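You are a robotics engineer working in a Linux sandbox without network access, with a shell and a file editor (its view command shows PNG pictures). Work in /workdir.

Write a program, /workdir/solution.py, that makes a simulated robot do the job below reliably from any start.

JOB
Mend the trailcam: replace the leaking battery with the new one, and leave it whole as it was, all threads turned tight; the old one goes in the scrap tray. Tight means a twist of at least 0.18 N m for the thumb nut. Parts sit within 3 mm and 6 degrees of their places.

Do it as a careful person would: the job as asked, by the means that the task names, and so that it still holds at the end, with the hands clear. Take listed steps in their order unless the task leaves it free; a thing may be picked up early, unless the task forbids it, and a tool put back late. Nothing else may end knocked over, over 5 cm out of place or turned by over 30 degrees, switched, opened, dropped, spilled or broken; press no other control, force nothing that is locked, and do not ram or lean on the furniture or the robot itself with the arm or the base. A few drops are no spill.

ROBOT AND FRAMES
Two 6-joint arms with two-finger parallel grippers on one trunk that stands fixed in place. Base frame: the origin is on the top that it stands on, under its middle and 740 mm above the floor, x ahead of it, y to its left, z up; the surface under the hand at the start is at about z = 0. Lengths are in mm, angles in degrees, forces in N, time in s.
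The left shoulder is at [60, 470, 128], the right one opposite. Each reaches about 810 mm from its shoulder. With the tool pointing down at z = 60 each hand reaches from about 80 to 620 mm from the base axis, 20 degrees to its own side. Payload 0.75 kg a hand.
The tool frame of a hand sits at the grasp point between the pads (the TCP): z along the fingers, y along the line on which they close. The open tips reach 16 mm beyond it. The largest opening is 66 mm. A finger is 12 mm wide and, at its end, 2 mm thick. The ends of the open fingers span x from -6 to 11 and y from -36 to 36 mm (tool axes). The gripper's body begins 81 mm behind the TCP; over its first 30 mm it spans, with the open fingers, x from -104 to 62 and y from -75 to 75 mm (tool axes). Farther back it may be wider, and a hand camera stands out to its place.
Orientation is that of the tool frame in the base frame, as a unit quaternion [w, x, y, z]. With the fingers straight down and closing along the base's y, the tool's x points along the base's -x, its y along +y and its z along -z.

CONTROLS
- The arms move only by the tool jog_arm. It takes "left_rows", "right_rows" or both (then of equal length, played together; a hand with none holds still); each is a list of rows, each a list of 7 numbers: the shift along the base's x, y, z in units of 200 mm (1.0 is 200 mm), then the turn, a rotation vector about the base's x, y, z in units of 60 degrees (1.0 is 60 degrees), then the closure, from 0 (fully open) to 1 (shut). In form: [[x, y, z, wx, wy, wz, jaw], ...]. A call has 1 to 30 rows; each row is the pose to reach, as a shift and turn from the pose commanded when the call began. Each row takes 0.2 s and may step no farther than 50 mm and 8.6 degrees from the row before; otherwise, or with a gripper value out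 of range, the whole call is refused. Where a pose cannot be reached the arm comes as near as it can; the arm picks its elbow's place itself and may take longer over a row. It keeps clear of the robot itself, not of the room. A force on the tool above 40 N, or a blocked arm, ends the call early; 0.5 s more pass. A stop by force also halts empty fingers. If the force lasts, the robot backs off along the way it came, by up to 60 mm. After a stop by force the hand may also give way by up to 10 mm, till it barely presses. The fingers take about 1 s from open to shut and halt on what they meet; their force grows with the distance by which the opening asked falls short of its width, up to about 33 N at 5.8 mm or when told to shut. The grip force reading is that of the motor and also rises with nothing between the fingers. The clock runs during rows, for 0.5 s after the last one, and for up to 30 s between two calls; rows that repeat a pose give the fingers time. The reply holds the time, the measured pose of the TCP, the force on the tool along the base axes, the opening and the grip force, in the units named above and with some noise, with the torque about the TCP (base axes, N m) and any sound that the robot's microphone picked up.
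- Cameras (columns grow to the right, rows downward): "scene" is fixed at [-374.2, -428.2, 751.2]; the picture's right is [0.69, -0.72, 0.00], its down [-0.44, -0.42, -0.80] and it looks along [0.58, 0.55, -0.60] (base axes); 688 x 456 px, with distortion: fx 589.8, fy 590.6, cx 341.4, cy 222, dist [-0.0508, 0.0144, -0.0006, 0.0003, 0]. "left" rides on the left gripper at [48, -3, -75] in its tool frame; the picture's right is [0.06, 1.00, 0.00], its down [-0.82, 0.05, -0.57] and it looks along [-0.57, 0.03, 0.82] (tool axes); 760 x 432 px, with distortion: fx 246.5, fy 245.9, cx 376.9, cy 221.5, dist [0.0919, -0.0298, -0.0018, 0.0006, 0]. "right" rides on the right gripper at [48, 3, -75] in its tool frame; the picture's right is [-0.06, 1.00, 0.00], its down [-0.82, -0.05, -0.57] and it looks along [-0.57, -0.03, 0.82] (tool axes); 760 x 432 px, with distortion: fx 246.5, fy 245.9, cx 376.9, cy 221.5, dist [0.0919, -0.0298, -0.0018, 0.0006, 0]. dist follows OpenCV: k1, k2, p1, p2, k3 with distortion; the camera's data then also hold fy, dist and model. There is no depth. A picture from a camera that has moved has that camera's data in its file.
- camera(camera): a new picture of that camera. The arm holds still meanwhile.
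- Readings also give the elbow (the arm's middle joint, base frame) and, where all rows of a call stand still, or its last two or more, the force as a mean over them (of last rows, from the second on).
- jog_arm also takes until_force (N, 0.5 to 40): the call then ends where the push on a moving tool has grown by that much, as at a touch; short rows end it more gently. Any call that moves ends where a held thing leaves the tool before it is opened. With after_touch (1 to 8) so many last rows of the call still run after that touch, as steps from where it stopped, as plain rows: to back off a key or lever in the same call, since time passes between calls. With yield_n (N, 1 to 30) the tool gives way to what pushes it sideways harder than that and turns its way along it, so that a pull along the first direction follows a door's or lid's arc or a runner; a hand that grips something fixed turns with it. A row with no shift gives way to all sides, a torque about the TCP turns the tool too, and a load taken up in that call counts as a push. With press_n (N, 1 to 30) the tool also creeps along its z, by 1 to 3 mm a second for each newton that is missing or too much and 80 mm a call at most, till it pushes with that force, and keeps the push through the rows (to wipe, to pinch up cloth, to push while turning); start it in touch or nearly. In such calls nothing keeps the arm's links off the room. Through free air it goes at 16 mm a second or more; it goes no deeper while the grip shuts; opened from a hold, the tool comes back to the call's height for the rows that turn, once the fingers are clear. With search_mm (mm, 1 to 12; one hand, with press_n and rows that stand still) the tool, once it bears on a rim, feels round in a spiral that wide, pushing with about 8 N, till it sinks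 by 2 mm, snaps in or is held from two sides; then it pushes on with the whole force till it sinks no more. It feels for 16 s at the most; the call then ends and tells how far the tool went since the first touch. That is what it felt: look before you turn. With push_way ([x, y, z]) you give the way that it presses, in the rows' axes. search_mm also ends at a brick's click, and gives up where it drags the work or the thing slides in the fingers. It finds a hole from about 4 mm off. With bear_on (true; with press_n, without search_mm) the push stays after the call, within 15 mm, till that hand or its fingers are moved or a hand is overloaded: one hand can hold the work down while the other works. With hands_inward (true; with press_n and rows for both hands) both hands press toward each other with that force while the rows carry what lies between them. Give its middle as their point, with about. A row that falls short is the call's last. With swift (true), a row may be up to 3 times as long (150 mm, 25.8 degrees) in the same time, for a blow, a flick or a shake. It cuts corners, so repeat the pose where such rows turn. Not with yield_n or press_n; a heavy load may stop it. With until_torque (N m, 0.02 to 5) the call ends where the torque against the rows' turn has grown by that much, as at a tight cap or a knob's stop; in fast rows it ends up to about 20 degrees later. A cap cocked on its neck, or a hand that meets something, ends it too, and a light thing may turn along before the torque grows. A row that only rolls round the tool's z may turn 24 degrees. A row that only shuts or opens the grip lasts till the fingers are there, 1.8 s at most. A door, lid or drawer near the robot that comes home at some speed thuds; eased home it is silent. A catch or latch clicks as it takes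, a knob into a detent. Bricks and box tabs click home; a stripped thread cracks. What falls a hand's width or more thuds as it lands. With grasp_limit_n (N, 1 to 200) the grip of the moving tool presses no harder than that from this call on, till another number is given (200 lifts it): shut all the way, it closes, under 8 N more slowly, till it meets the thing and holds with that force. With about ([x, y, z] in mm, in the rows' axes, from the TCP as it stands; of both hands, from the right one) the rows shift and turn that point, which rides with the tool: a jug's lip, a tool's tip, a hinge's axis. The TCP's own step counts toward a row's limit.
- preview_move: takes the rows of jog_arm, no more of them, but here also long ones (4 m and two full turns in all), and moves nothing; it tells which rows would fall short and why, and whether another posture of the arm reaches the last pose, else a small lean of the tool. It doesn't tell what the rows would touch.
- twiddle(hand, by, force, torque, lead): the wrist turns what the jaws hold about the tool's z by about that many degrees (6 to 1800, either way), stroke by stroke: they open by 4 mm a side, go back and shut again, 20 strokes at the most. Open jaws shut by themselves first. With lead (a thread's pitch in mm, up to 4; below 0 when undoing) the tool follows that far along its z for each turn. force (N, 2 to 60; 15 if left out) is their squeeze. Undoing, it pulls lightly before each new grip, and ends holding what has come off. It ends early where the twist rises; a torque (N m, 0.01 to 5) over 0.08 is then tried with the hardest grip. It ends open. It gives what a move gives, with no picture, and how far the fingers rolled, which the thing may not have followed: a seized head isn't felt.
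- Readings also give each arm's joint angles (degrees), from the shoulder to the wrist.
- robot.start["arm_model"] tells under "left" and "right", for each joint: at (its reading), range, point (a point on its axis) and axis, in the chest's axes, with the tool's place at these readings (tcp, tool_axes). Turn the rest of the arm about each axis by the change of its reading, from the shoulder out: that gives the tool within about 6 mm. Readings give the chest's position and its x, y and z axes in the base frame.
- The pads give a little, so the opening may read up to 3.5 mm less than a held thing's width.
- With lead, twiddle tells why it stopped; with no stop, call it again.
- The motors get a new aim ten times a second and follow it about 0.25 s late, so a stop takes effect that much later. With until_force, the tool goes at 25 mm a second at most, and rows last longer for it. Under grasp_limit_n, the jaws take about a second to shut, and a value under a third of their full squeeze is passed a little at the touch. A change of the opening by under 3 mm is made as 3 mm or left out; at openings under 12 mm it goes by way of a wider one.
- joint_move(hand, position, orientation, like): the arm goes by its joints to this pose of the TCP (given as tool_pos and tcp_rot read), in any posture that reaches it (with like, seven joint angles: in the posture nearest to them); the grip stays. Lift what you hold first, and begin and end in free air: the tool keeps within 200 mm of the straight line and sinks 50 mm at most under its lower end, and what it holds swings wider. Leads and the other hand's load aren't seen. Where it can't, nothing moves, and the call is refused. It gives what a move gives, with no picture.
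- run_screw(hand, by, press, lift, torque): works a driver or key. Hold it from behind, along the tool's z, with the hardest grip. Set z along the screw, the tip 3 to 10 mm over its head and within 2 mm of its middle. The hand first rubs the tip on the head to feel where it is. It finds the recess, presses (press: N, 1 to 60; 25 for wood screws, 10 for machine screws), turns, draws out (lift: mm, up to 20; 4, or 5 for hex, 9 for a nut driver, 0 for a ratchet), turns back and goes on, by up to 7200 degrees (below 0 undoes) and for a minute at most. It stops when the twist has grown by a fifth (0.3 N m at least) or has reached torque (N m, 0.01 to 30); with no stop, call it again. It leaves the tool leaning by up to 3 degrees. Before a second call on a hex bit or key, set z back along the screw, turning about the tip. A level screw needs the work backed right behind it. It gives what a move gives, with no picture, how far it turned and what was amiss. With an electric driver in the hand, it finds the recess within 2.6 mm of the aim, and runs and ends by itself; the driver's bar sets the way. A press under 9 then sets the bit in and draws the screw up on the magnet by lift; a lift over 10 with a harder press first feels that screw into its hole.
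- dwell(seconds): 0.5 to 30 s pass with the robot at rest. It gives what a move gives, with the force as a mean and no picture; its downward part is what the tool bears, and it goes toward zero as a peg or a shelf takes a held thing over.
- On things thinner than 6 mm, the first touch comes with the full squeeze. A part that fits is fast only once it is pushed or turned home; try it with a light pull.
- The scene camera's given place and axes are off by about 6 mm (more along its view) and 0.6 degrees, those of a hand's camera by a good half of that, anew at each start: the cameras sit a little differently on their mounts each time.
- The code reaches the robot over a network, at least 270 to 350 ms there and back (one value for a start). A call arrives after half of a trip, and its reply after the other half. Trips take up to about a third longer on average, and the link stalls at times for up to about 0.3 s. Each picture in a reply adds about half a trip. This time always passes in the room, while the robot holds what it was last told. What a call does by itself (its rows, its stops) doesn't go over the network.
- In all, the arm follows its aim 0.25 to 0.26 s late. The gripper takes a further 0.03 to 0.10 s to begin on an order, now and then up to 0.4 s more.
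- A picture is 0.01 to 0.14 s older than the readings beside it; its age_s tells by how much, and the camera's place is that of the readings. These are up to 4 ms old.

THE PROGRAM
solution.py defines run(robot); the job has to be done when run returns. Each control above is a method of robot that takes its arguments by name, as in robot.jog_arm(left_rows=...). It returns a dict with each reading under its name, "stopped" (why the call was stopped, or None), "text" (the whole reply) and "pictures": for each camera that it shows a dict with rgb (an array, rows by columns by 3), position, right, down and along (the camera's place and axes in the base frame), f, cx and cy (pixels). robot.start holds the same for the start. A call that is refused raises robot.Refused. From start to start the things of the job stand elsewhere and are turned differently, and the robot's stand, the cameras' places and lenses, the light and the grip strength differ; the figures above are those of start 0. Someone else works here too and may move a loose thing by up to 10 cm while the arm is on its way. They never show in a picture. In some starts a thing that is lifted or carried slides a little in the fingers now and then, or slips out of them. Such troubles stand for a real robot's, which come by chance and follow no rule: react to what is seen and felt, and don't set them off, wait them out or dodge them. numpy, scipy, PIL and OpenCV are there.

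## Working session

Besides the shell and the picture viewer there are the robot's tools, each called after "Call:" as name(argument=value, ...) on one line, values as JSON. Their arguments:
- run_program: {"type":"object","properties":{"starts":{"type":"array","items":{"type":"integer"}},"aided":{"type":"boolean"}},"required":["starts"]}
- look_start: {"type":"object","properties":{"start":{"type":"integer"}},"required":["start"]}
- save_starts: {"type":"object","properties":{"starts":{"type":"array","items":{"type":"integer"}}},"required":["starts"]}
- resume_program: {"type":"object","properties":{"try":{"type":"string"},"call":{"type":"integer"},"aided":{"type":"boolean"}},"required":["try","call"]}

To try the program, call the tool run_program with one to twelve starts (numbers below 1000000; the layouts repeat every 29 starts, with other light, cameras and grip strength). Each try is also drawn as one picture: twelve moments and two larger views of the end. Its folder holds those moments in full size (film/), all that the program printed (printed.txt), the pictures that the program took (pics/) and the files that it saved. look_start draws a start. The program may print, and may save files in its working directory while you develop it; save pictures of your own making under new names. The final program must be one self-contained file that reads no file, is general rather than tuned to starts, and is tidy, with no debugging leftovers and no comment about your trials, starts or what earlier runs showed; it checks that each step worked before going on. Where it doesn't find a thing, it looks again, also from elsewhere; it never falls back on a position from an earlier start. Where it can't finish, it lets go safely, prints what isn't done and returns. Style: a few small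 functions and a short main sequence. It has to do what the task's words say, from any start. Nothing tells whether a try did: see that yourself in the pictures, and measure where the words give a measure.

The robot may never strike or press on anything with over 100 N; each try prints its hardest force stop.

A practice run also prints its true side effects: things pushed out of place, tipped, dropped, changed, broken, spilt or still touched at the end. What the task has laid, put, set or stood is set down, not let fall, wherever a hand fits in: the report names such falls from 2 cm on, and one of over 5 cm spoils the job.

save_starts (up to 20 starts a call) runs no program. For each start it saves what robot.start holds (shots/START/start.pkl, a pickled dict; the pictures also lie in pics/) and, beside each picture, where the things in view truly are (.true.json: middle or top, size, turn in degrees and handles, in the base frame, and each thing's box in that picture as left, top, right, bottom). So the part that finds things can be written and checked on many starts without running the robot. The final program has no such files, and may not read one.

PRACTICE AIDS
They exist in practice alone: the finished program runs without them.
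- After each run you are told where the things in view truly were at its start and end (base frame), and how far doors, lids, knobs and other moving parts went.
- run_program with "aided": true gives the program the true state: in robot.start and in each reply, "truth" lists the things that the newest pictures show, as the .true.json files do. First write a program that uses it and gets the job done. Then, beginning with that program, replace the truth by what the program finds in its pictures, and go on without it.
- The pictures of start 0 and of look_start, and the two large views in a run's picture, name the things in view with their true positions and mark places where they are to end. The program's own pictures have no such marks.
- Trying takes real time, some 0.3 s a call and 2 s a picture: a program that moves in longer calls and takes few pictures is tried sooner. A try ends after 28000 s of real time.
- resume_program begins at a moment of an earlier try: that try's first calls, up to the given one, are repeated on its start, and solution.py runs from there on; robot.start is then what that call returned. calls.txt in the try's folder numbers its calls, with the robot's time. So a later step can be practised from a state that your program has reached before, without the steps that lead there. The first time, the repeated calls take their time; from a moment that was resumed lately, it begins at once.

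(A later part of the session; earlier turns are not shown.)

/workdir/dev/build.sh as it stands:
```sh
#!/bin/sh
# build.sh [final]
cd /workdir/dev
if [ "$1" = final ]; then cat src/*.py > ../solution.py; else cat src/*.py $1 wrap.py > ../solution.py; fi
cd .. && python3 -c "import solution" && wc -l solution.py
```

Call:
run_program(starts=[194,195,196,197,198,199,200,201,202,203,204,205])

```text
start 194: the program ran to its end; ended at 1712 s after 816 calls; force stops 0; side effects: none; picture: runs/052_start194/film.png
truly, at the start (base frame, mm): new battery middle [120.0, 187.0, 25.0], turned 5.0 degrees; top cover middle [290.0, 120.0, 145.0], turned -90.0 degrees; thumb nut middle [290.0, 176.0, 174.0], turned -90.0 degrees; thumb nut middle [290.0, 64.0, 174.0], turned -90.0 degrees; cam scrap top [230.0, 271.0, 4.0], turned -177.0 degrees; scrap tray middle [230.0, 271.0, 13.0], turned -177.0 degrees; leaflet middle [597.0, 440.0, 133.0], turned -107.0 degrees
truly, at the end (base frame, mm): top cover middle [290.0, 120.0, 145.0], turned -90.0 degrees; thumb nut middle [290.0, 176.0, 174.0], turned -62.0 degrees; thumb nut middle [290.0, 64.0, 174.0], turned 91.0 degrees; leaking battery middle [231.0, 271.0, 29.0], turned 4.0 degrees; cam scrap top [230.0, 270.0, 4.0], turned -177.0 degrees; scrap tray middle [230.0, 270.0, 13.0], turned -177.0 degrees; leaflet middle [597.0, 440.0, 133.0], turned -107.0 degrees
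fit thumb nut: it has been moved
The trailcam is mended.

start 195: the program ran to its end; ended at 837 s after 396 calls; force stops 0; side effects: none; picture: runs/052_start195/film.png
truly, at the start (base frame, mm): new battery middle [191.0, 223.0, 25.0], turned -26.0 degrees; top cover middle [140.0, 70.0, 145.0], turned -90.0 degrees; thumb nut middle [140.0, 126.0, 174.0], turned -90.0 degrees; thumb nut middle [140.0, 14.0, 174.0], turned -90.0 degrees; cam scrap top [58.0, 230.0, 4.0], turned -90.0 degrees; leaflet middle [369.0, 355.0, 133.0], turned -102.0 degrees; mug middle [498.0, -443.0, 48.0], turned -60.0 degrees; scrap tray middle [58.0, 230.0, 13.0], turned -90.0 degrees
truly, at the end (base frame, mm): battery middle [140.0, 100.0, 122.0], turned -90.0 degrees; battery middle [140.0, 40.0, 122.0], turned -90.0 degrees; new battery middle [139.0, 69.0, 122.0], turned 76.0 degrees; contact bar middle [311.0, 60.0, 6.0], turned -88.0 degrees; top cover middle [268.0, 26.0, 20.0], turned -88.0 degrees; thumb nut middle [231.0, 614.0, 9.0], turned -26.0 degrees; leaking battery middle [59.0, 230.0, 29.0], turned -103.0 degrees; cam scrap top [58.0, 229.0, 4.0], turned -90.0 degrees; leaflet middle [369.0, 355.0, 133.0], turned -102.0 degrees; mug middle [498.0, -443.0, 48.0], turned -60.0 degrees; scrap tray middle [58.0, 229.0, 13.0], turned -90.0 degrees
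fit contact bar: it has been moved
Stopped, as no hand can get at the contact bar. Not done: fit contact bar, fit cover, fit thumb nut, fit thumb nut

start 196: the program ran to its end; ended at 1421 s after 663 calls; force stops 0; side effects: none; picture: runs/052_start196/film.png
truly, at the start (base frame, mm): new battery middle [113.0, 118.0, 25.0], turned -55.0 degrees; top cover middle [240.0, 70.0, 145.0], turned -90.0 degrees; thumb nut middle [240.0, 126.0, 174.0], turned -90.0 degrees; thumb nut middle [240.0, 14.0, 174.0], turned -90.0 degrees; cam scrap top [141.0, 265.0, 4.0], turned -53.0 degrees; scrap tray middle [141.0, 265.0, 13.0], turned -53.0 degrees; leaflet middle [537.0, 460.0, 133.0], turned -107.0 degrees; mug middle [598.0, -443.0, 48.0], turned -60.0 degrees
truly, at the end (base frame, mm): top cover middle [240.0, 71.0, 145.0], turned -90.0 degrees; thumb nut middle [240.0, 126.0, 174.0], turned 132.0 degrees; leaking battery middle [141.0, 265.0, 29.0], turned -63.0 degrees; cam scrap top [142.0, 264.0, 4.0], turned -53.0 degrees; leaflet middle [537.0, 460.0, 133.0], turned -107.0 degrees; scrap tray middle [142.0, 264.0, 13.0], turned -53.0 degrees; mug middle [598.0, -443.0, 48.0], turned -60.0 degrees
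The trailcam is mended.

start 197: the program ran to its end; ended at 1553 s after 746 calls; force stops 0; side effects: none; picture: runs/052_start197/film.png
truly, at the start (base frame, mm): new battery middle [329.0, 58.0, 25.0], turned -67.0 degrees; top cover middle [240.0, 70.0, 145.0], turned -90.0 degrees; thumb nut middle [240.0, 126.0, 174.0], turned -90.0 degrees; thumb nut middle [240.0, 14.0, 174.0], turned -90.0 degrees; cam scrap top [259.0, 298.0, 4.0], turned -130.0 degrees; scrap tray middle [259.0, 298.0, 13.0], turned -130.0 degrees; leaflet middle [549.0, 398.0, 133.0], turned -90.0 degrees; mug middle [598.0, -443.0, 48.0], turned -60.0 degrees
truly, at the end (base frame, mm): top cover middle [240.0, 71.0, 145.0], turned -90.0 degrees; thumb nut middle [240.0, 126.0, 174.0], turned 127.0 degrees; thumb nut middle [240.0, 14.0, 174.0], turned 145.0 degrees; leaking battery middle [259.0, 297.0, 29.0], turned -40.0 degrees; cam scrap top [260.0, 297.0, 4.0], turned -130.0 degrees; scrap tray middle [260.0, 297.0, 13.0], turned -130.0 degrees; leaflet middle [549.0, 398.0, 133.0], turned -90.0 degrees; mug middle [598.0, -443.0, 48.0], turned -60.0 degrees
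fit contact bar: it has been moved
The trailcam is mended.

start 198: the program ran to its end; ended at 1425 s after 681 calls; force stops 0; side effects: none; picture: runs/052_start198/film.png
truly, at the start (base frame, mm): new battery middle [318.0, 221.0, 25.0], turned -158.0 degrees; top cover middle [240.0, 70.0, 145.0], turned -90.0 degrees; thumb nut middle [240.0, 126.0, 174.0], turned -90.0 degrees; thumb nut middle [240.0, 14.0, 174.0], turned -90.0 degrees; cam scrap top [281.0, 384.0, 4.0], turned -111.0 degrees; scrap tray middle [281.0, 384.0, 13.0], turned -111.0 degrees; leaflet middle [533.0, 435.0, 133.0], turned -88.0 degrees; mug middle [598.0, -443.0, 48.0], turned -60.0 degrees
truly, at the end (base frame, mm): top cover middle [239.0, 71.0, 145.0], turned -90.0 degrees; thumb nut middle [240.0, 126.0, 174.0], turned 127.0 degrees; thumb nut middle [240.0, 14.0, 174.0], turned 139.0 degrees; leaking battery middle [280.0, 383.0, 29.0], turned -19.0 degrees; cam scrap top [281.0, 384.0, 4.0], turned -111.0 degrees; scrap tray middle [281.0, 384.0, 13.0], turned -111.0 degrees; leaflet middle [533.0, 435.0, 133.0], turned -88.0 degrees; mug middle [598.0, -443.0, 48.0], turned -60.0 degrees
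fit cover: it has been moved
The trailcam is mended.

start 199: the program ran to its end; ended at 1613 s after 771 calls; force stops 0; side effects: none; picture: runs/052_start199/film.png
truly, at the start (base frame, mm): new battery middle [138.0, -175.0, 25.0], turned -45.0 degrees; top cover middle [140.0, 70.0, 145.0], turned -90.0 degrees; thumb nut middle [140.0, 126.0, 174.0], turned -90.0 degrees; thumb nut middle [140.0, 14.0, 174.0], turned -90.0 degrees; cam scrap top [59.0, 270.0, 4.0], turned 68.0 degrees; leaflet middle [386.0, 477.0, 133.0], turned -101.0 degrees; mug middle [498.0, -443.0, 48.0], turned -60.0 degrees; scrap tray middle [59.0, 270.0, 13.0], turned 68.0 degrees
truly, at the end (base frame, mm): top cover middle [140.0, 69.0, 145.0], turned -90.0 degrees; thumb nut middle [140.0, 126.0, 174.0], turned 122.0 degrees; thumb nut middle [140.0, 14.0, 174.0], turned -22.0 degrees; leaking battery middle [58.0, 268.0, 29.0], turned -92.0 degrees; cam scrap top [59.0, 269.0, 4.0], turned 68.0 degrees; leaflet middle [386.0, 477.0, 133.0], turned -101.0 degrees; mug middle [498.0, -443.0, 48.0], turned -60.0 degrees; scrap tray middle [59.0, 269.0, 13.0], turned 68.0 degrees
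The trailcam is mended.

start 200: the program ran to its end; ended at 1591 s after 739 calls; force stops 0; side effects: none; picture: runs/052_start200/film.png
truly, at the start (base frame, mm): new battery middle [215.0, 257.0, 25.0], turned -131.0 degrees; top cover middle [190.0, 120.0, 145.0], turned -90.0 degrees; thumb nut middle [190.0, 176.0, 174.0], turned -90.0 degrees; thumb nut middle [190.0, 64.0, 174.0], turned -90.0 degrees; leaflet middle [417.0, 328.0, 133.0], turned -107.0 degrees; mug middle [548.0, -393.0, 48.0], turned -60.0 degrees
truly, at the end (base frame, mm): top cover middle [190.0, 120.0, 145.0], turned -90.0 degrees; thumb nut middle [190.0, 176.0, 174.0], turned -144.0 degrees; thumb nut middle [190.0, 64.0, 174.0], turned 94.0 degrees; leaking battery middle [101.0, 266.0, 29.0], turned -109.0 degrees; cam scrap top [101.0, 267.0, 4.0], turned -129.0 degrees; leaflet middle [417.0, 328.0, 133.0], turned -107.0 degrees; scrap tray middle [101.0, 267.0, 13.0], turned -129.0 degrees; mug middle [548.0, -393.0, 48.0], turned -60.0 degrees
fit thumb nut: it has been moved
The trailcam is mended.

start 201: the program ran to its end; ended at 1524 s after 747 calls; force stops 0; side effects: none; picture: runs/052_start201/film.png
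truly, at the start (base frame, mm): new battery middle [287.0, 46.0, 25.0], turned -14.0 degrees; top cover middle [140.0, 70.0, 145.0], turned -90.0 degrees; thumb nut middle [140.0, 126.0, 174.0], turned -90.0 degrees; thumb nut middle [140.0, 14.0, 174.0], turned -90.0 degrees; cam scrap top [75.0, 225.0, 4.0], turned -170.0 degrees; leaflet middle [354.0, 383.0, 133.0], turned -98.0 degrees; mug middle [498.0, -443.0, 48.0], turned -60.0 degrees; scrap tray middle [75.0, 225.0, 13.0], turned -170.0 degrees
truly, at the end (base frame, mm): top cover middle [140.0, 69.0, 145.0], turned -90.0 degrees; thumb nut middle [140.0, 126.0, 174.0], turned 123.0 degrees; thumb nut middle [140.0, 14.0, 174.0], turned 110.0 degrees; leaking battery middle [74.0, 225.0, 29.0], turned -120.0 degrees; cam scrap top [75.0, 225.0, 4.0], turned -170.0 degrees; leaflet middle [354.0, 383.0, 133.0], turned -98.0 degrees; mug middle [498.0, -443.0, 48.0], turned -60.0 degrees; scrap tray middle [75.0, 225.0, 13.0], turned -170.0 degrees
The trailcam is mended.

start 202: the program ran to its end; ended at 1857 s after 872 calls; force stops 0; side effects: none; picture: runs/052_start202/film.png
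truly, at the start (base frame, mm): new battery middle [165.0, -163.0, 25.0], turned -155.0 degrees; top cover middle [190.0, 120.0, 145.0], turned -90.0 degrees; thumb nut middle [190.0, 176.0, 174.0], turned -90.0 degrees; thumb nut middle [190.0, 64.0, 174.0], turned -90.0 degrees; cam scrap top [138.0, 281.0, 4.0], turned -62.0 degrees; leaflet middle [488.0, 403.0, 133.0], turned -81.0 degrees; mug middle [548.0, -393.0, 48.0], turned -60.0 degrees; scrap tray middle [138.0, 281.0, 13.0], turned -62.0 degrees
truly, at the end (base frame, mm): top cover middle [191.0, 121.0, 145.0], turned -90.0 degrees; thumb nut middle [190.0, 176.0, 174.0], turned 116.0 degrees; thumb nut middle [190.0, 64.0, 174.0], turned 170.0 degrees; leaking battery middle [136.0, 281.0, 29.0], turned -2.0 degrees; cam scrap top [138.0, 280.0, 4.0], turned -62.0 degrees; leaflet middle [488.0, 403.0, 133.0], turned -81.0 degrees; scrap tray middle [138.0, 280.0, 13.0], turned -62.0 degrees; mug middle [548.0, -393.0, 48.0], turned -60.0 degrees
fit new battery: stopped in row 6 (right hand): the held thing left the tool; the commanded pose is now the measured one
fit thumb nut: it has been moved
The trailcam is mended.

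start 203: the program ran to its end; ended at 1611 s after 750 calls; force stops 0; side effects: none; picture: runs/052_start203/film.png
truly, at the start (base frame, mm): new battery middle [149.0, -170.0, 25.0], turned -37.0 degrees; top cover middle [140.0, -30.0, 145.0], turned -90.0 degrees; thumb nut middle [140.0, 26.0, 174.0], turned -90.0 degrees; thumb nut middle [140.0, -86.0, 174.0], turned -90.0 degrees; cam scrap top [108.0, 153.0, 4.0], turned -53.0 degrees; leaflet middle [450.0, 368.0, 133.0], turned -103.0 degrees
truly, at the end (base frame, mm): battery middle [140.0, 0.0, 122.0], turned -90.0 degrees; battery middle [140.0, -60.0, 122.0], turned -90.0 degrees; contact bar middle [139.0, -30.0, 153.0], turned -90.0 degrees; top cover middle [140.0, -29.0, 145.0], turned -90.0 degrees; thumb nut middle [140.0, 26.0, 174.0], turned 140.0 degrees; thumb nut middle [140.0, -86.0, 174.0], turned 130.0 degrees; leaking battery middle [109.0, 153.0, 29.0], turned -143.0 degrees; cam scrap top [108.0, 153.0, 4.0], turned -53.0 degrees; leaflet middle [450.0, 368.0, 133.0], turned -103.0 degrees; mug middle [497.0, -543.0, 48.0], turned -60.0 degrees; scrap tray middle [108.0, 153.0, 13.0], turned -53.0 degrees
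The trailcam is mended.

start 204: the program ran to its end; ended at 1425 s after 664 calls; force stops 0; side effects: none; picture: runs/052_start204/film.png
truly, at the start (base frame, mm): new battery middle [154.0, 55.0, 25.0], turned -15.0 degrees; top cover middle [290.0, 120.0, 145.0], turned -90.0 degrees; thumb nut middle [290.0, 176.0, 174.0], turned -90.0 degrees; thumb nut middle [290.0, 64.0, 174.0], turned -90.0 degrees; cam scrap top [279.0, 347.0, 4.0], turned -58.0 degrees; scrap tray middle [279.0, 347.0, 13.0], turned -58.0 degrees; leaflet middle [532.0, 450.0, 133.0], turned -77.0 degrees
truly, at the end (base frame, mm): top cover middle [290.0, 121.0, 145.0], turned -90.0 degrees; thumb nut middle [290.0, 176.0, 174.0], turned 132.0 degrees; thumb nut middle [290.0, 64.0, 174.0], turned 111.0 degrees; leaking battery middle [280.0, 346.0, 29.0], turned -28.0 degrees; cam scrap top [280.0, 346.0, 4.0], turned -58.0 degrees; scrap tray middle [280.0, 346.0, 13.0], turned -58.0 degrees; leaflet middle [532.0, 450.0, 133.0], turned -77.0 degrees
The trailcam is mended.

start 205: the program ran to its end; ended at 1475 s after 715 calls; force stops 0; side effects: none; picture: runs/052_start205/film.png
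truly, at the start (base frame, mm): new battery middle [99.0, 87.0, 25.0], turned 165.0 degrees; top cover middle [240.0, 70.0, 145.0], turned -90.0 degrees; thumb nut middle [240.0, 126.0, 174.0], turned -90.0 degrees; thumb nut middle [240.0, 14.0, 174.0], turned -90.0 degrees; cam scrap top [251.0, 267.0, 4.0], turned 75.0 degrees; leaflet middle [457.0, 391.0, 133.0], turned -92.0 degrees; scrap tray middle [251.0, 267.0, 13.0], turned 75.0 degrees; mug middle [598.0, -443.0, 48.0], turned -60.0 degrees
truly, at the end (base frame, mm): top cover middle [240.0, 70.0, 145.0], turned -90.0 degrees; thumb nut middle [240.0, 126.0, 174.0], turned 99.0 degrees; thumb nut middle [240.0, 14.0, 174.0], turned 133.0 degrees; leaking battery middle [254.0, 267.0, 29.0], turned -45.0 degrees; cam scrap top [252.0, 266.0, 4.0], turned 75.0 degrees; leaflet middle [457.0, 391.0, 133.0], turned -92.0 degrees; scrap tray middle [252.0, 266.0, 13.0], turned 75.0 degrees; mug middle [598.0, -443.0, 48.0], turned -60.0 degrees
The trailcam is mended.
```

View /workdir/runs/052_start195/film.png

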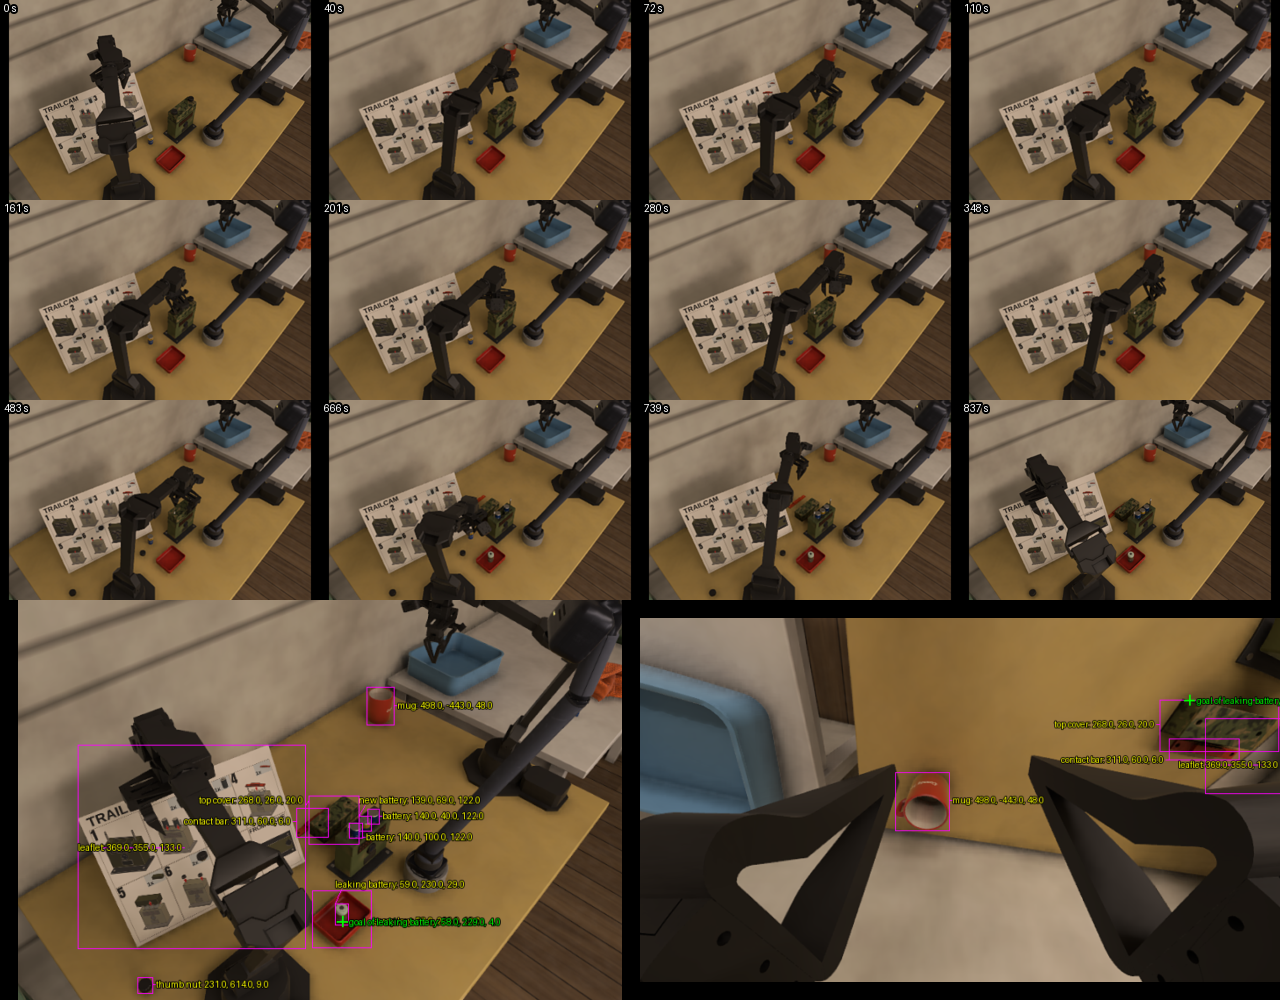

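View /workdir/runs/052_start196/film.png

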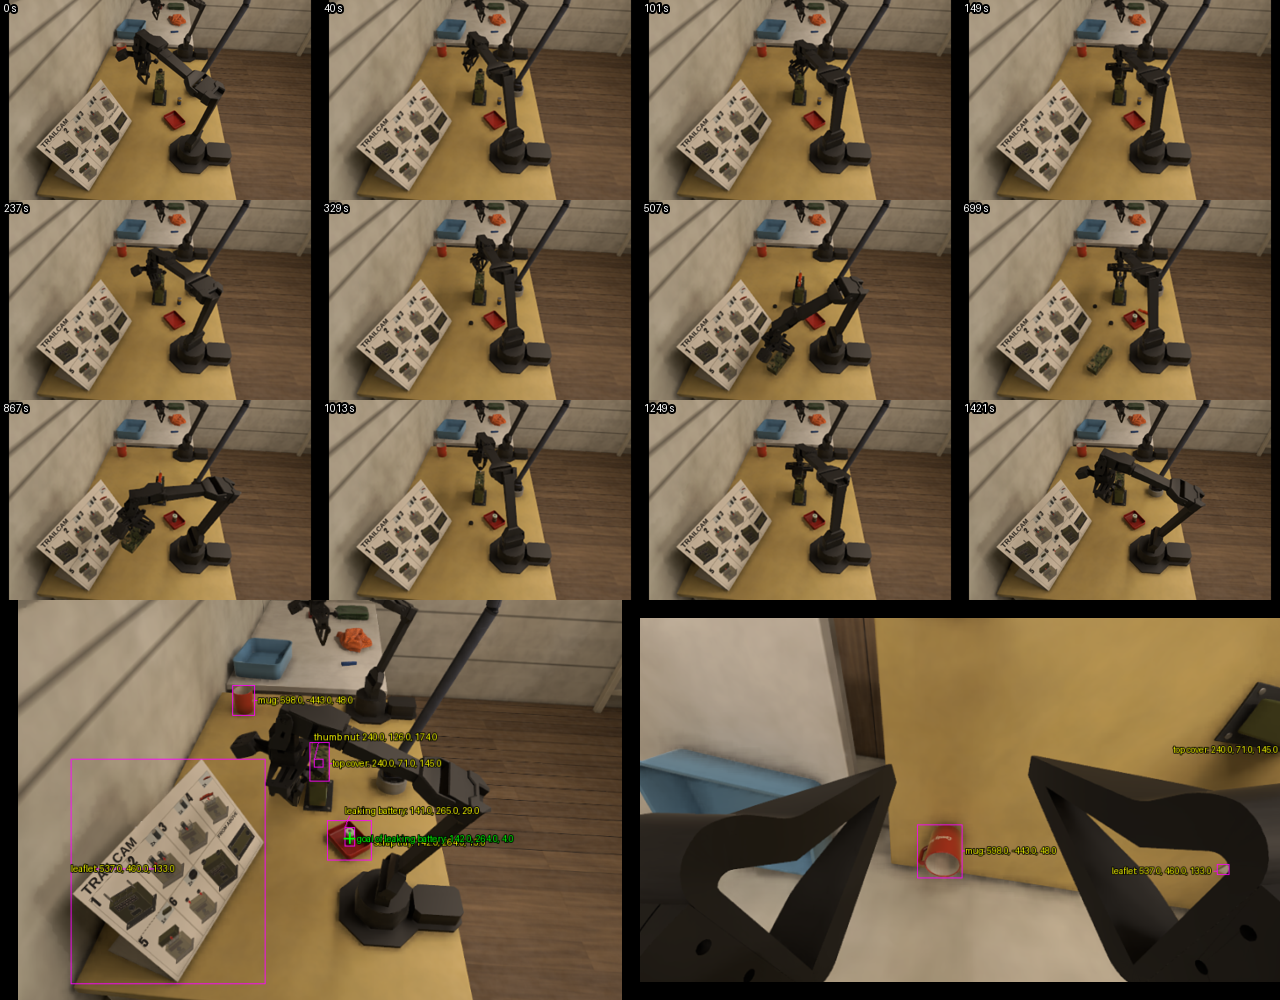

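```bash
cd /workdir; tail -30 runs/052_start195/calls.txt | cut -c1-200; ls runs/052_start195 runs/052_start195/pics | tail -20; cat dev/mkres.sh; cat dev/wrap.py
```

```text
367 769.4 s jog_arm
368 773.6 s jog_arm
369 777.9 s jog_arm
370 778.2 s camera
371 782.2 s jog_arm
372 782.6 s camera
373 786.6 s jog_arm
374 787.0 s camera
375 791.0 s jog_arm
376 791.4 s camera
377 795.4 s jog_arm
378 795.8 s camera
379 796.3 s camera
380 801.8 s jog_arm
381 802.1 s camera
382 805.9 s jog_arm
383 806.2 s camera
384 810.1 s jog_arm
385 810.5 s camera
386 814.5 s jog_arm
387 814.8 s camera
388 818.7 s jog_arm
389 819.1 s camera
390 823.0 s jog_arm
391 823.3 s camera
392 824.7 s jog_arm
393 825.9 s jog_arm
394 828.4 s jog_arm
395 832.8 s jog_arm
396 837.2 s jog_arm
425_right.json
425_right.png
427_right.json
427_right.png
429_right.json
429_right.png
430_right.json
430_right.png
432_right.json
432_right.png
434_right.json
434_right.png
436_right.json
436_right.png
438_right.json
438_right.png
440_right.json
440_right.png
443_right.json
443_right.png
#!/bin/sh
# mkres.sh RUN CALL [extra.py]
cd /workdir/dev; { [ -n "$3" ] && cat $3; printf "\n_REPLAY = ('$1', $2)\n"; } > /tmp/res.py; ./build.sh /tmp/res.py


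# ================================================================ DEV LOGGING (not in the final file)
import pickle as _pk, traceback as _tb, time as _time, sys as _sys
_LOG, _OUT, _N = [], [], [0]
np.set_printoptions(precision=2, suppress=True, linewidth=200)
def dbg(*a): _OUT.append('      # ' + ' '.join(map(str, a)))
def P(T): return None if T is None else f'{T[:3,3].round(1)} yaw {heading(T[:3,0]):.1f} z {T[:3,2].round(3)}'
class _Robot:
    def __init__(s, r):
        s.r = r; s.start = r.start; s.Refused = r.Refused; s.tr = {}; s.old = []
        if '_REPLAY' in globals():
            s.old = _pk.load(open(f'/workdir/runs/{_REPLAY[0]}/log.pkl', 'rb'))[0][:_REPLAY[1] + 1]; s.start = s.old.pop(0)[4]
        _LOG.append((0, 'start', 'start', {}, {k: v for k, v in s.start.items() if k != 'pictures'}))
    def _do(s, name, tag, kw):
        if not s.old: return getattr(s.r, name)(**kw)
        n, t, nm, k, r = s.old.pop(0)
        if nm != name or t.split('/')[-1] != tag.split('/')[-1]: raise RuntimeError(f'replay diverged at {n}: {t} {nm} vs {tag} {name}')
        for p in (r.get('pictures') or {}).values(): p['rgb'] = cv2.imdecode(p['rgb'], 1)
        return r
    def __getattr__(s, name):
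        def call(**kw):
            f = _sys._getframe(1); st = []
            while f and f.f_code.co_name not in ('run',):
                if not f.f_code.co_name.startswith(('_', '<', 'send', 'attempt')): st.append(f.f_code.co_name)
                f = f.f_back
            tag = '/'.join(st[::-1][-5:])
            try: r = s._do(name, tag, kw)
            except s.Refused as e:
                _OUT.append(f'REFUSED {tag} {name} {e} {str(kw)[:600]}'); raise
            _N[0] += 1
            side = kw.get('hand') or kw.get('camera') or ('left' if 'left_rows' in kw else 'right')
            _LOG.append((_N[0], tag, name, kw, {k: v for k, v in r.items() if k != 'pictures' or name == 'camera'}))
            if name == 'camera': _OUT.append(f'{_N[0]} {tag} PICTURE {side}')
            else:
                g = lambda k: r[f'{side}_{k}']
                extra = {k: v for k, v in r.items() if not k.startswith(('left', 'right', 'chest')) and k not in ('text', 'pictures', 'truth', 'time') and v}
                _OUT.append(f"{_N[0]} {tag} t={r['time']} {side[0]} p={g('tool_pos')} j7={g('joint angles')[6]} F={g('contact_force')} Tz={g('ft_torque')[2]} gap={g('finger_gap')}/{g('grip_force')} {extra or ''}")
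            now = {(t['name'], str(t.get('centre', t.get('top'))), t.get('yaw'), t.get('tilt')) for t in r.get('truth') or []}
            for k in sorted(now - set(s.tr), key=str): _OUT.append(f'      T {k}')
            s.tr.update(dict.fromkeys(now))
            return r
        return call
def _spy(owner, name, say):
    old = getattr(owner, name) if not isinstance(owner, dict) else owner[name]
    def _new(*a, **k):
        r = old(*a, **k); t = say(r, *a, **k)
        if t is not None: dbg(name, t)
        return r
    owner.__setitem__(name, _new) if isinstance(owner, dict) else setattr(owner, name, _new)
_FITS, _CAL = [], []
def _fit(r, view, outline, to_camera, *a, **k):
    if 'spans' in k: return
    T = to_camera(r[1]); e = outline(T); _FITS.append((getattr(view, 'n', _N[0]), r[0], view.pixels(apply(T, e[:, 0])).astype(np.float32), T))
    if hasattr(view, 'n'): return f'share {r[0]:.2f} n {len(e)}' + (f' x {r[1]}' if len(r[1]) < 10 else '')
def _look(v, arm): v.n = _N[0]; _CAL.append((v.n, arm.side, arm.errors.copy(), arm.doubt.copy(), arm.mount.copy(), v.pose.copy(), np.packbits(v.clear), None if arm.hold is None else arm.hold.copy()))
_spy(View, 'fit', _fit); _spy(Arm, 'look', _look)
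_spy(Arm, 'register', lambda r, arm, *a: f'{r} {arm.errors[:18]}')
_spy(Arm, 'move', lambda r, arm, goal, pace=0, press=None: f'to {goal[:3,3].round(1)} err {(arm.pose - goal)[:3,3].round(1)} dq {arm.joints - arm.solve(goal)} press {press and round(press,1)}')
_spy(Arm, 'settle', lambda r, arm, *a, **k: f'bias {arm.bias} slack {arm.slack}')
_spy(Arm, 'lower', lambda r, *a, **k: f'left {r:.1f}')
_spy(globals(), 'sightings', lambda r, v, t, *a, **k: f'{t.name} ' + '; '.join(f'{s:.2f} {p[:2,3].round(0)} {heading(p[:3,0]):.0f}' for s, p in r[:3]))
_spy(globals(), 'spot', lambda r, b, t, v, *a, **k: f'{t.name} {r} {P(t.pose)}')
_spy(globals(), 'hover', lambda r, b, a, t: f'{a.side} {t.name} {P(r[0])} grip {P(r[1])}')
_spy(globals(), 'feel', lambda r, b, a, t, *k: f'{t.name} rise {t.rise}')
_spy(globals(), 'tighten', lambda r, a, f: f'twist {r:.2f} friction {f:.2f}')
_spy(globals(), 'check_hold', lambda r, a: f'{a.load.name} {(a.load.grip @ a.hold)[:3, 3]} {turn_between(np.eye(4), a.load.grip @ a.hold)}')
_spy(globals(), 'survey', lambda r, b, a: f'{a.side} {P(b.trailcam.pose)} {a.errors[:18]}')
_spy(globals(), 'climb', lambda r, v, t, p: f'{t.name} {r[0]:.2f} shift {norm((r[1] - p)[:2, 3]):.1f}' if _sys._getframe(2).f_code.co_name == 'pick_up' else None)
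_spy(globals(), 'locate', lambda r, v, p, s, o: f'{p.name} {P(r)} rel {None if r is None else P(inv(s) @ r)}')
_spy(globals(), 'best_grip', lambda r, a, *b, **k: f'{P(r[1])} {None if r[1] is None else a.solve(r[1])}' if _sys._getframe(2).f_code.co_name == 'retrieve' else None)
_spy(globals(), 'best_sighting', lambda r, b, t, *v: f'{t.name} {t.colour} {r[0]:.2f} {P(r[1])}')
def print(*a): _OUT.append('PRINT ' + ' '.join(map(str, a))); _sys.stdout.write(' '.join(map(str, a)) + '\n')
_run = run
def run(robot):
    t = _time.process_time()
    try: _run(_Robot(robot))
    except Exception: print(_tb.format_exc()[-900:])
    finally:
        _OUT.append(f'cpu {_time.process_time() - t:.1f}')
        open('out.txt', 'w').write('\n'.join(_OUT) + '\n')
        for e in _LOG:
            for p in (e[4].get('pictures') or {}).values(): p['rgb'] = cv2.imencode('.png', np.asarray(p['rgb'], np.uint8))[1]
        _pk.dump((_LOG, _FITS, _CAL), open('log.pkl', 'wb'))
_spy(globals(), 'feel_table', lambda r, a, p, g: f'{p.name} {r:.1f}')
_CAMO = []
def _camo(r, v, p):
    _CAMO.append(r); a = _CAMO[0]
    return f'n {(r != 0).sum()} as is {a @ r / norm(a) / norm(r * (a != 0)):.2f} reversed {a[::-1] @ r / norm(a) / norm(r * (a[::-1] != 0)):.2f}'
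_spy(globals(), 'camouflage', _camo)
```

```bash
cd /workdir/dev; cat plan.py; ls; ls ../runs | tail -40 | tr '\n' ' '
```

```text
from see import *
import time
class R: start={}
def mk(d):
    k=pickle.load(open(d+'/bench.pkl','rb')); b=Bench(R); b.bare=k['bare'].copy()
    b.trailcam.pose,b.tray.pose,b.new_cell.pose=k['cam'],k['tray'],k['cell']
    for a in b.arms: a.errors=k['err'][a.side]
    b.arms.sort(key=lambda arm: norm((arm.shoulder-k['cam'])[:2,3]))
    if b.arms[0].side=='right': b.bare=k['bare2'].copy()
    return b,k
def lean(g): return round(np.degrees(np.arccos(min(1,-g[2,2]))))
def get(b,p,pose):
    ob=b.obstacles(p)
    for a in sorted(b.arms,key=lambda a: not a.reaches(a.facing(apply(pose,Z*(p.grip_height+65)),0))):
        q,g=best_grip(a,p,pose,inv(p.grip),ob,most_lean=30)
        if q is not None: return a,q,g
    return None,None,None
def draw(b,extra,name):
    im=cv2.cvtColor(np.uint8(b.free_squares(None)).reshape(GRID.shape[:2])*170,8)
    for t,c in((b.trailcam,(0,120,0)),(b.tray,(255,0,0)),(b.cover,(0,255,0)),(b.bar,(255,140,0)),(b.new_cell,(0,80,255)),*[(n,(255,0,255)) for n in b.nuts]):
        im[(distance(t,t.pose,SQUARES)<0).reshape(GRID.shape[:2])]=c
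    for p,c in extra: im[(norm((SQUARES-p)[:,:2])<6).reshape(GRID.shape[:2])]=c
    im=cv2.resize(np.ascontiguousarray(im[60:,:120].transpose(1,0,2)[::-1,::-1]),None,fx=1.7,fy=1.7,interpolation=0)
    cv2.putText(im,name,(280,20),0,.6,(255,255,0),2); return im
if __name__=='__main__':
  ims=[]; rng=np.random.default_rng(0); tot={}
  for d in sorted(glob.glob('/workdir/runs/01[567]_start*')):
    b,k=mk(d); arm=b.arms[0]; o=[d[-2:]]; t0=time.time(); ex=[]
    for p in (*b.nuts,b.cover,b.bar):
        p.rise=None; arm.load,arm.hold=p,inv(p.grip)
        try: q=b.free_spot(arm,arm)
        except Failed: q=upright(600,-700); o.append('NOPLACE')
        b.note_place(p,q); arm.load=None; o.append(f'{q[:2,3].astype(int)}')
    t1=time.time()-t0; c=b.cells[1]; c.rise=None; arm.load,arm.hold=c,inv(c.grip)
    q,g=best_grip(arm,c,b.tray.pose,arm.hold,b.obstacles(b.tray))
    o.append('tray '+('%.0f'%hand_room(g,46,b.obstacles(b.tray)) if q is not None else f'relay {b.free_spot(*b.arms)[:2,3]}')); arm.load=None
    bad=[]
    for p in (b.tray,b.new_cell,b.bar,b.cover,*b.nuts):
        n=f=0; ob=b.obstacles(p); free=b.free_squares(p); p0=p.pose
        for i in range(int(sys.argv[1])+1):
            an=rng.uniform(0,7); q=frame(np.array([np.cos(an),np.sin(an),0])*rng.uniform(60,100)*(i>0))@p0
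            if i and(distance(p,q,ob).min()<15 or not free[norm(SQUARES-q[:3,3]).argmin()] or distance(p,q,apply(b.trailcam.pose,BODY[0].samples[:,0])).min()<5): continue
            n+=1; p.pose=q
            if p is b.tray:
                ok=False
                for a in b.arms: a.load,a.hold=c,inv(c.grip); ok|=best_grip(a,c,q,a.hold,ob)[0] is not None; a.load=None
            else:
                a,qq,g=get(b,p,q); ok=a is not None; s=''
                if ok and (a is not arm or lean(g)):
                    a.load,a.hold=p,inv(g)@qq; keep=b.bare.copy()
                    if a is not arm: b.bare|=k['bare2']
                    try: s=b.free_spot(a,arm)[:3,3]; ex+=[(s,(0,255,255))]*(i==0)
                    except Failed: ok=False; s='NOSPOT'; bad.append('nospot')
                    a.load=None; b.bare=keep
                if i==0 and p is b.new_cell: o.append(f'cell {a and a.side} lean {a and lean(g)} room {a and hand_room(g,46,ob):.0f} {s}')
            if not ok: f+=1; ex.append((q[:3,3],(255,255,0)))
        p.pose=p0; tot[p.name]=tot.get(p.name,0)+np.array([f,n])
        if f: bad.append(f'{p.name} {f}/{n}')
    print(*o,bad,'%.1fs'%t1,flush=True); ims.append(draw(b,ex,d[-2:]))
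  print(tot); sheet(ims,5)
bare.py
build.sh
carve.py
corr.pkl
dat.py
e_tmp.py
fing.pkl
kin.py
lay.py
leak.py
lefts.py
lib0.py
m1.py
mkres.sh
mont.py
mounts.py
old
only_survey.py
plan.py
poses.pkl
s1.py
see.py
slides.py
src
sub.py
t1.py
t10.py
t11.py
t12.py
t13.py
t14.py
t15.py
t16.py
t17.py
t18.py
t19.py
t2.py
t20.py
t21.py
t22.py
t3.py
t4.py
t5.py
t6.py
t7.py
t8.py
t9.py
t_fallen.py
t_force.py
t_force2.py
t_hold.py
t_leak.py
t_loc.py
t_lock.py
t_look.py
t_lying.py
t_moved.py
t_moved2.py
t_rake.py
t_sight.py
t_tilt.py
t_tray.py
t_twist.py
tipz.py
vis0.py
wrap.py
x_flip.py
x_old.py
x_rake.py
042_start175 042_start176 042_start177 042_start178 042_start179 042_start180 042_start181 043_start173 043_start177 044_start173 045_start173 046_start173 047_start173 048_start173 049_start173 050_start173 051_start182 051_start183 051_start184 051_start185 051_start186 051_start187 051_start188 051_start189 051_start190 051_start191 051_start192 051_start193 052_start194 052_start195 052_start196 052_start197 052_start198 052_start199 052_start200 052_start201 052_start202 052_start203 052_start204 052_start205 
```

```bash
cd /workdir; ls runs/052_start195/pics | grep png | tr '\n' ' '; ls runs/*/log.pkl | wc -l; df -h . | tail -1
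```

```text
000_left.png 000_right.png 000_scene.png 007_left.png 012_left.png 015_left.png 017_left.png 020_left.png 022_left.png 023_left.png 027_left.png 029_left.png 032_left.png 034_left.png 037_left.png 039_left.png 055_left.png 141_left.png 245_left.png 271_left.png 297_left.png 314_left.png 328_left.png 330_left.png 345_left.png 351_left.png 353_left.png 362_left.png 366_left.png 402_left.png 404_left.png 410_left.png 416_right.png 421_right.png 423_right.png 425_right.png 427_right.png 429_right.png 430_right.png 432_right.png 434_right.png 436_right.png 438_right.png 440_right.png 443_right.png 198
/dev/vda        252G   11G   71G  13% /
```

```bash
cd /workdir/dev; cat t_rake.py; echo ------; cat x_rake.py; echo -----; cat see.py; cat sub.py
```

```text
import glob
exec(''.join(open(f).read() for f in sorted(glob.glob('/workdir/dev/src/*.py'))))
class R: start = None
def plan(bench, arm, part):
    obstacles = bench.obstacles(part)
    if best_grip(arm, part, part.pose, inv(part.grip), obstacles, most_lean=30)[0] is not None: return 'g'
    for way in (30, -30, 50, -50, 70, -70):
        goal = part.pose @ frame(Y * way)
        behind = part.pose @ upright(0, -np.sign(way) * (part.grip_width / 2 + 12), part.height + 11, 90)
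        _, start = best_grip(arm, part, behind, DOWN, obstacles, most_lean=45)
        _, grip = best_grip(arm, part, goal, inv(part.grip), obstacles, 0, 30)
        if start is not None and grip is not None and distance(part, goal, obstacles).min() > 5:
            return f'r{way}/{np.degrees(np.arccos(-start[2, 2])):.0f}/{hand_room(start, 34, obstacles):.0f}'
    return '-'
for cam in ((190, 120), (290, 120), (140, -30)):
  for name in ('bar', 'cover'):
    b = Bench(R); b.bare[:] = SQUARES[:, 0] < cam[0] + 400; b.note_place(b.trailcam, upright(*cam, 0, 90))
    for p in (*b.nuts, b.cover): p.rise = None
    part = getattr(b, name); part.rise = None
    for side in (1, -1):
        out = []
        for d in range(int(45 + part.width / 2) + 2, 106, 6):
            part.pose = upright(cam[0] + side * d, cam[1] + 20, 0, 90)
            out.append(f'{d}:' + ','.join(plan(b, a, part) for a in b.arms))
        print(cam, name, side, *out)
------


def run(robot):
    bench = Bench(robot)
    for arm in bench.arms:
        arm.reset_aim()
    bench.note_place(bench.trailcam, upright(190, 120, 0, 90))
    bench.note_place(bench.tray, upright(138, 279, 0, -62))
    for p, pose in ((bench.nuts[0], upright(251, 328)), (bench.nuts[1], upright(330, 300)), (bench.cover, upright(322, 125, 0, 90)),
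                    (bench.cells[1], upright(136, 281, 4))):
        p.rise = None
        bench.note_place(p, pose)
    bench.new_cell.rise = 0
    bench.camouflage = np.zeros(39 * 23)
    bench.use(bench.arms[0])
    arm = take(bench, bench.cover)
    set_down(bench, arm, upright(266, 472, 0, 91))
    arm = take(bench, bench.bar)
    set_down(bench, arm, upright(305, 125, 0, 90))
    arm.open(34)
    start = upright(330, 125, 19, 180) @ DOWN @ frame(Z * 10, Y * 30) @ frame(-Z * 12)
    arm.travel(start)
    arm.move(frame(-X * 66) @ start, 3, 0)
    arm.move(frame((0, 0, 40)) @ start, 6, 0)
    arm = take(bench, bench.bar)
    set_down(bench, arm, upright(330, -10, 0, 90))
    cell = bench.new_cell
    cell.grip_height = 53.5; cell.grip = cell.straight = bench.cells[1].grip
    arm = take(bench, cell)
    set_down(bench, arm, upright(282, 110, 0, 90))
    start = upright(282, 80, 62, 90) @ DOWN
    arm.travel(raised(start, 30)); arm.shut(); arm.move(start, 8)
    arm.move(frame(Y * 36) @ start, 3, 0)
    arm.move(raised(start, 60), 8, 0)
    search(bench, cell)
    cell.straight = Battery('x', 0, 40).grip
    attempt(bench, fit, cell)
    stand_clear(bench)
-----
"""see.py RUN [n n n | tag=regex] [crop=l,t,r,b] [s=scale] [c=cols] [masks] [raw]"""
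import sys,re,glob,pickle
exec(''.join(open(f).read() for f in sorted(glob.glob('/workdir/dev/src/*.py'))))
from PIL import Image
np.set_printoptions(precision=2,suppress=True,linewidth=200)
def load(run):
    d=glob.glob(f'/workdir/runs/{run}')[0]; LOG,FITS,CAL=pickle.load(open(d+'/log.pkl','rb')); cal={c[0]:c for c in CAL}; out={}; last=None
    for n,tag,name,kw,r in LOG:
        if name=='camera': out[n]=dict(n=n,tag=tag,pic=r['pictures'][kw['camera']],fits=[f for f in FITS if f[0]==n],cal=cal.get(n),truth=r.get('truth'),last=last)
        else: last=r
    return out
def view(e):
    p=dict(e['pic']); p['rgb']=cv2.imdecode(p['rgb'],1); v=View(p); v.raw=p['rgb']; v.n=e['n']
    if e['cal']:
        v.joints=backward(inv(frame((60,470 if e['cal'][1]=='left' else -470,128)))@v.pose@inv(MOUNTS[e['cal'][1]]))
        v.pose=e['cal'][5]; v.clear=np.unpackbits(e['cal'][6])[:v.clear.size].reshape(v.clear.shape)
    return v
def maskim(v):
    im=np.full(v.raw.shape,200,np.uint8)
    for k,c in(('table',(230,200,60)),('green',(0,160,0)),('red',(255,0,0)),('grey',(0,0,0))): im[v.colours[k]>0]=c
    im[v.clear==0]//=2; return im
def tile(v,pts=(),s=1,crop=(0,0,760,432),text='',img=None):
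    l,t,r,b=crop; img=((v.raw/255)**.75*255).astype(np.uint8) if img is None else img
    im=cv2.resize(img[t:b,l:r],None,fx=s,fy=s,interpolation=cv2.INTER_CUBIC)
    for u in pts:
        u=np.round((u-(l,t)+.5)*s-1).astype(int)
        if 0<=u[0]<im.shape[1] and 0<=u[1]<im.shape[0]: im[u[1]:u[1]+2,u[0]:u[0]+2]=(0,255,255)
    cv2.putText(im,text,(3,14),0,.45,(0,0,0),3); cv2.putText(im,text,(3,14),0,.45,(255,255,255),1); return im
def sheet(ims,cols,name='a'):
    ims=list(ims)
    while len(ims)%cols: ims.append(ims[0]*0)
    Image.fromarray(np.vstack([np.hstack(ims[i:i+cols]) for i in range(0,len(ims),cols)])).save(f'/workdir/pics/{name}.png')
if __name__=='__main__':
    o=dict(a.split('=',1) for a in sys.argv[2:] if '=' in a); ims=[]
    for run in sys.argv[1].split(','):
      E=load(run); ns=[int(a) for a in sys.argv[2:] if a.isdigit()]+[n for n in E if 'tag' in o and re.search(o['tag'],E[n]['tag'])]
      crop=tuple(map(int,o.get('crop','0,0,760,432').split(','))); s=float(o.get('s',1))
      for n in ns[:int(o.get('max',99))]:
        e=E[n]; v=view(e); f=max(e['fits'],key=lambda f:f[1]) if e['fits'] and 'best' in sys.argv else e['fits'][-1] if e['fits'] else None
        ims.append(tile(v,f[2] if f and 'raw' not in sys.argv else (),s,crop,f"{run[9:]}:{n} {e['tag'][-24:]} "+('%.2f'%f[1] if f else '')))
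        if 'masks' in sys.argv: ims.append(tile(v,(),s,crop,'',maskim(v)))
    sheet(ims,int(o.get('c',2)),o.get('o','a'))
def sub(p,a,b):
    p='/workdir/dev/'+p; s=open(p).read(); assert a in s,a; open(p,'w').write(s.replace(a,b))
def cut(f,a,b,new):
    s=open(f).read(); i=s.index(a); j=s.index(b,i); open(f,'w').write(s[:i]+new+s[j:])
G='src/a_geom.py'; V='src/b_vision.py'; A='src/d_arm.py'; B='src/e_bench.py'; J='src/f_job.py'; C='src/c_things.py'
```

```bash
cd /workdir; python3 -c "
import cv2, numpy as np
d='runs/052_start195/pics/'
ims=[cv2.imread(d+n+'.png') for n in ('402_left','404_left','410_left','443_right')]
cv2.imwrite('/tmp/m.png',np.vstack([np.hstack(ims[:2]),np.hstack(ims[2:])]))"
```

```text
(no output)
```

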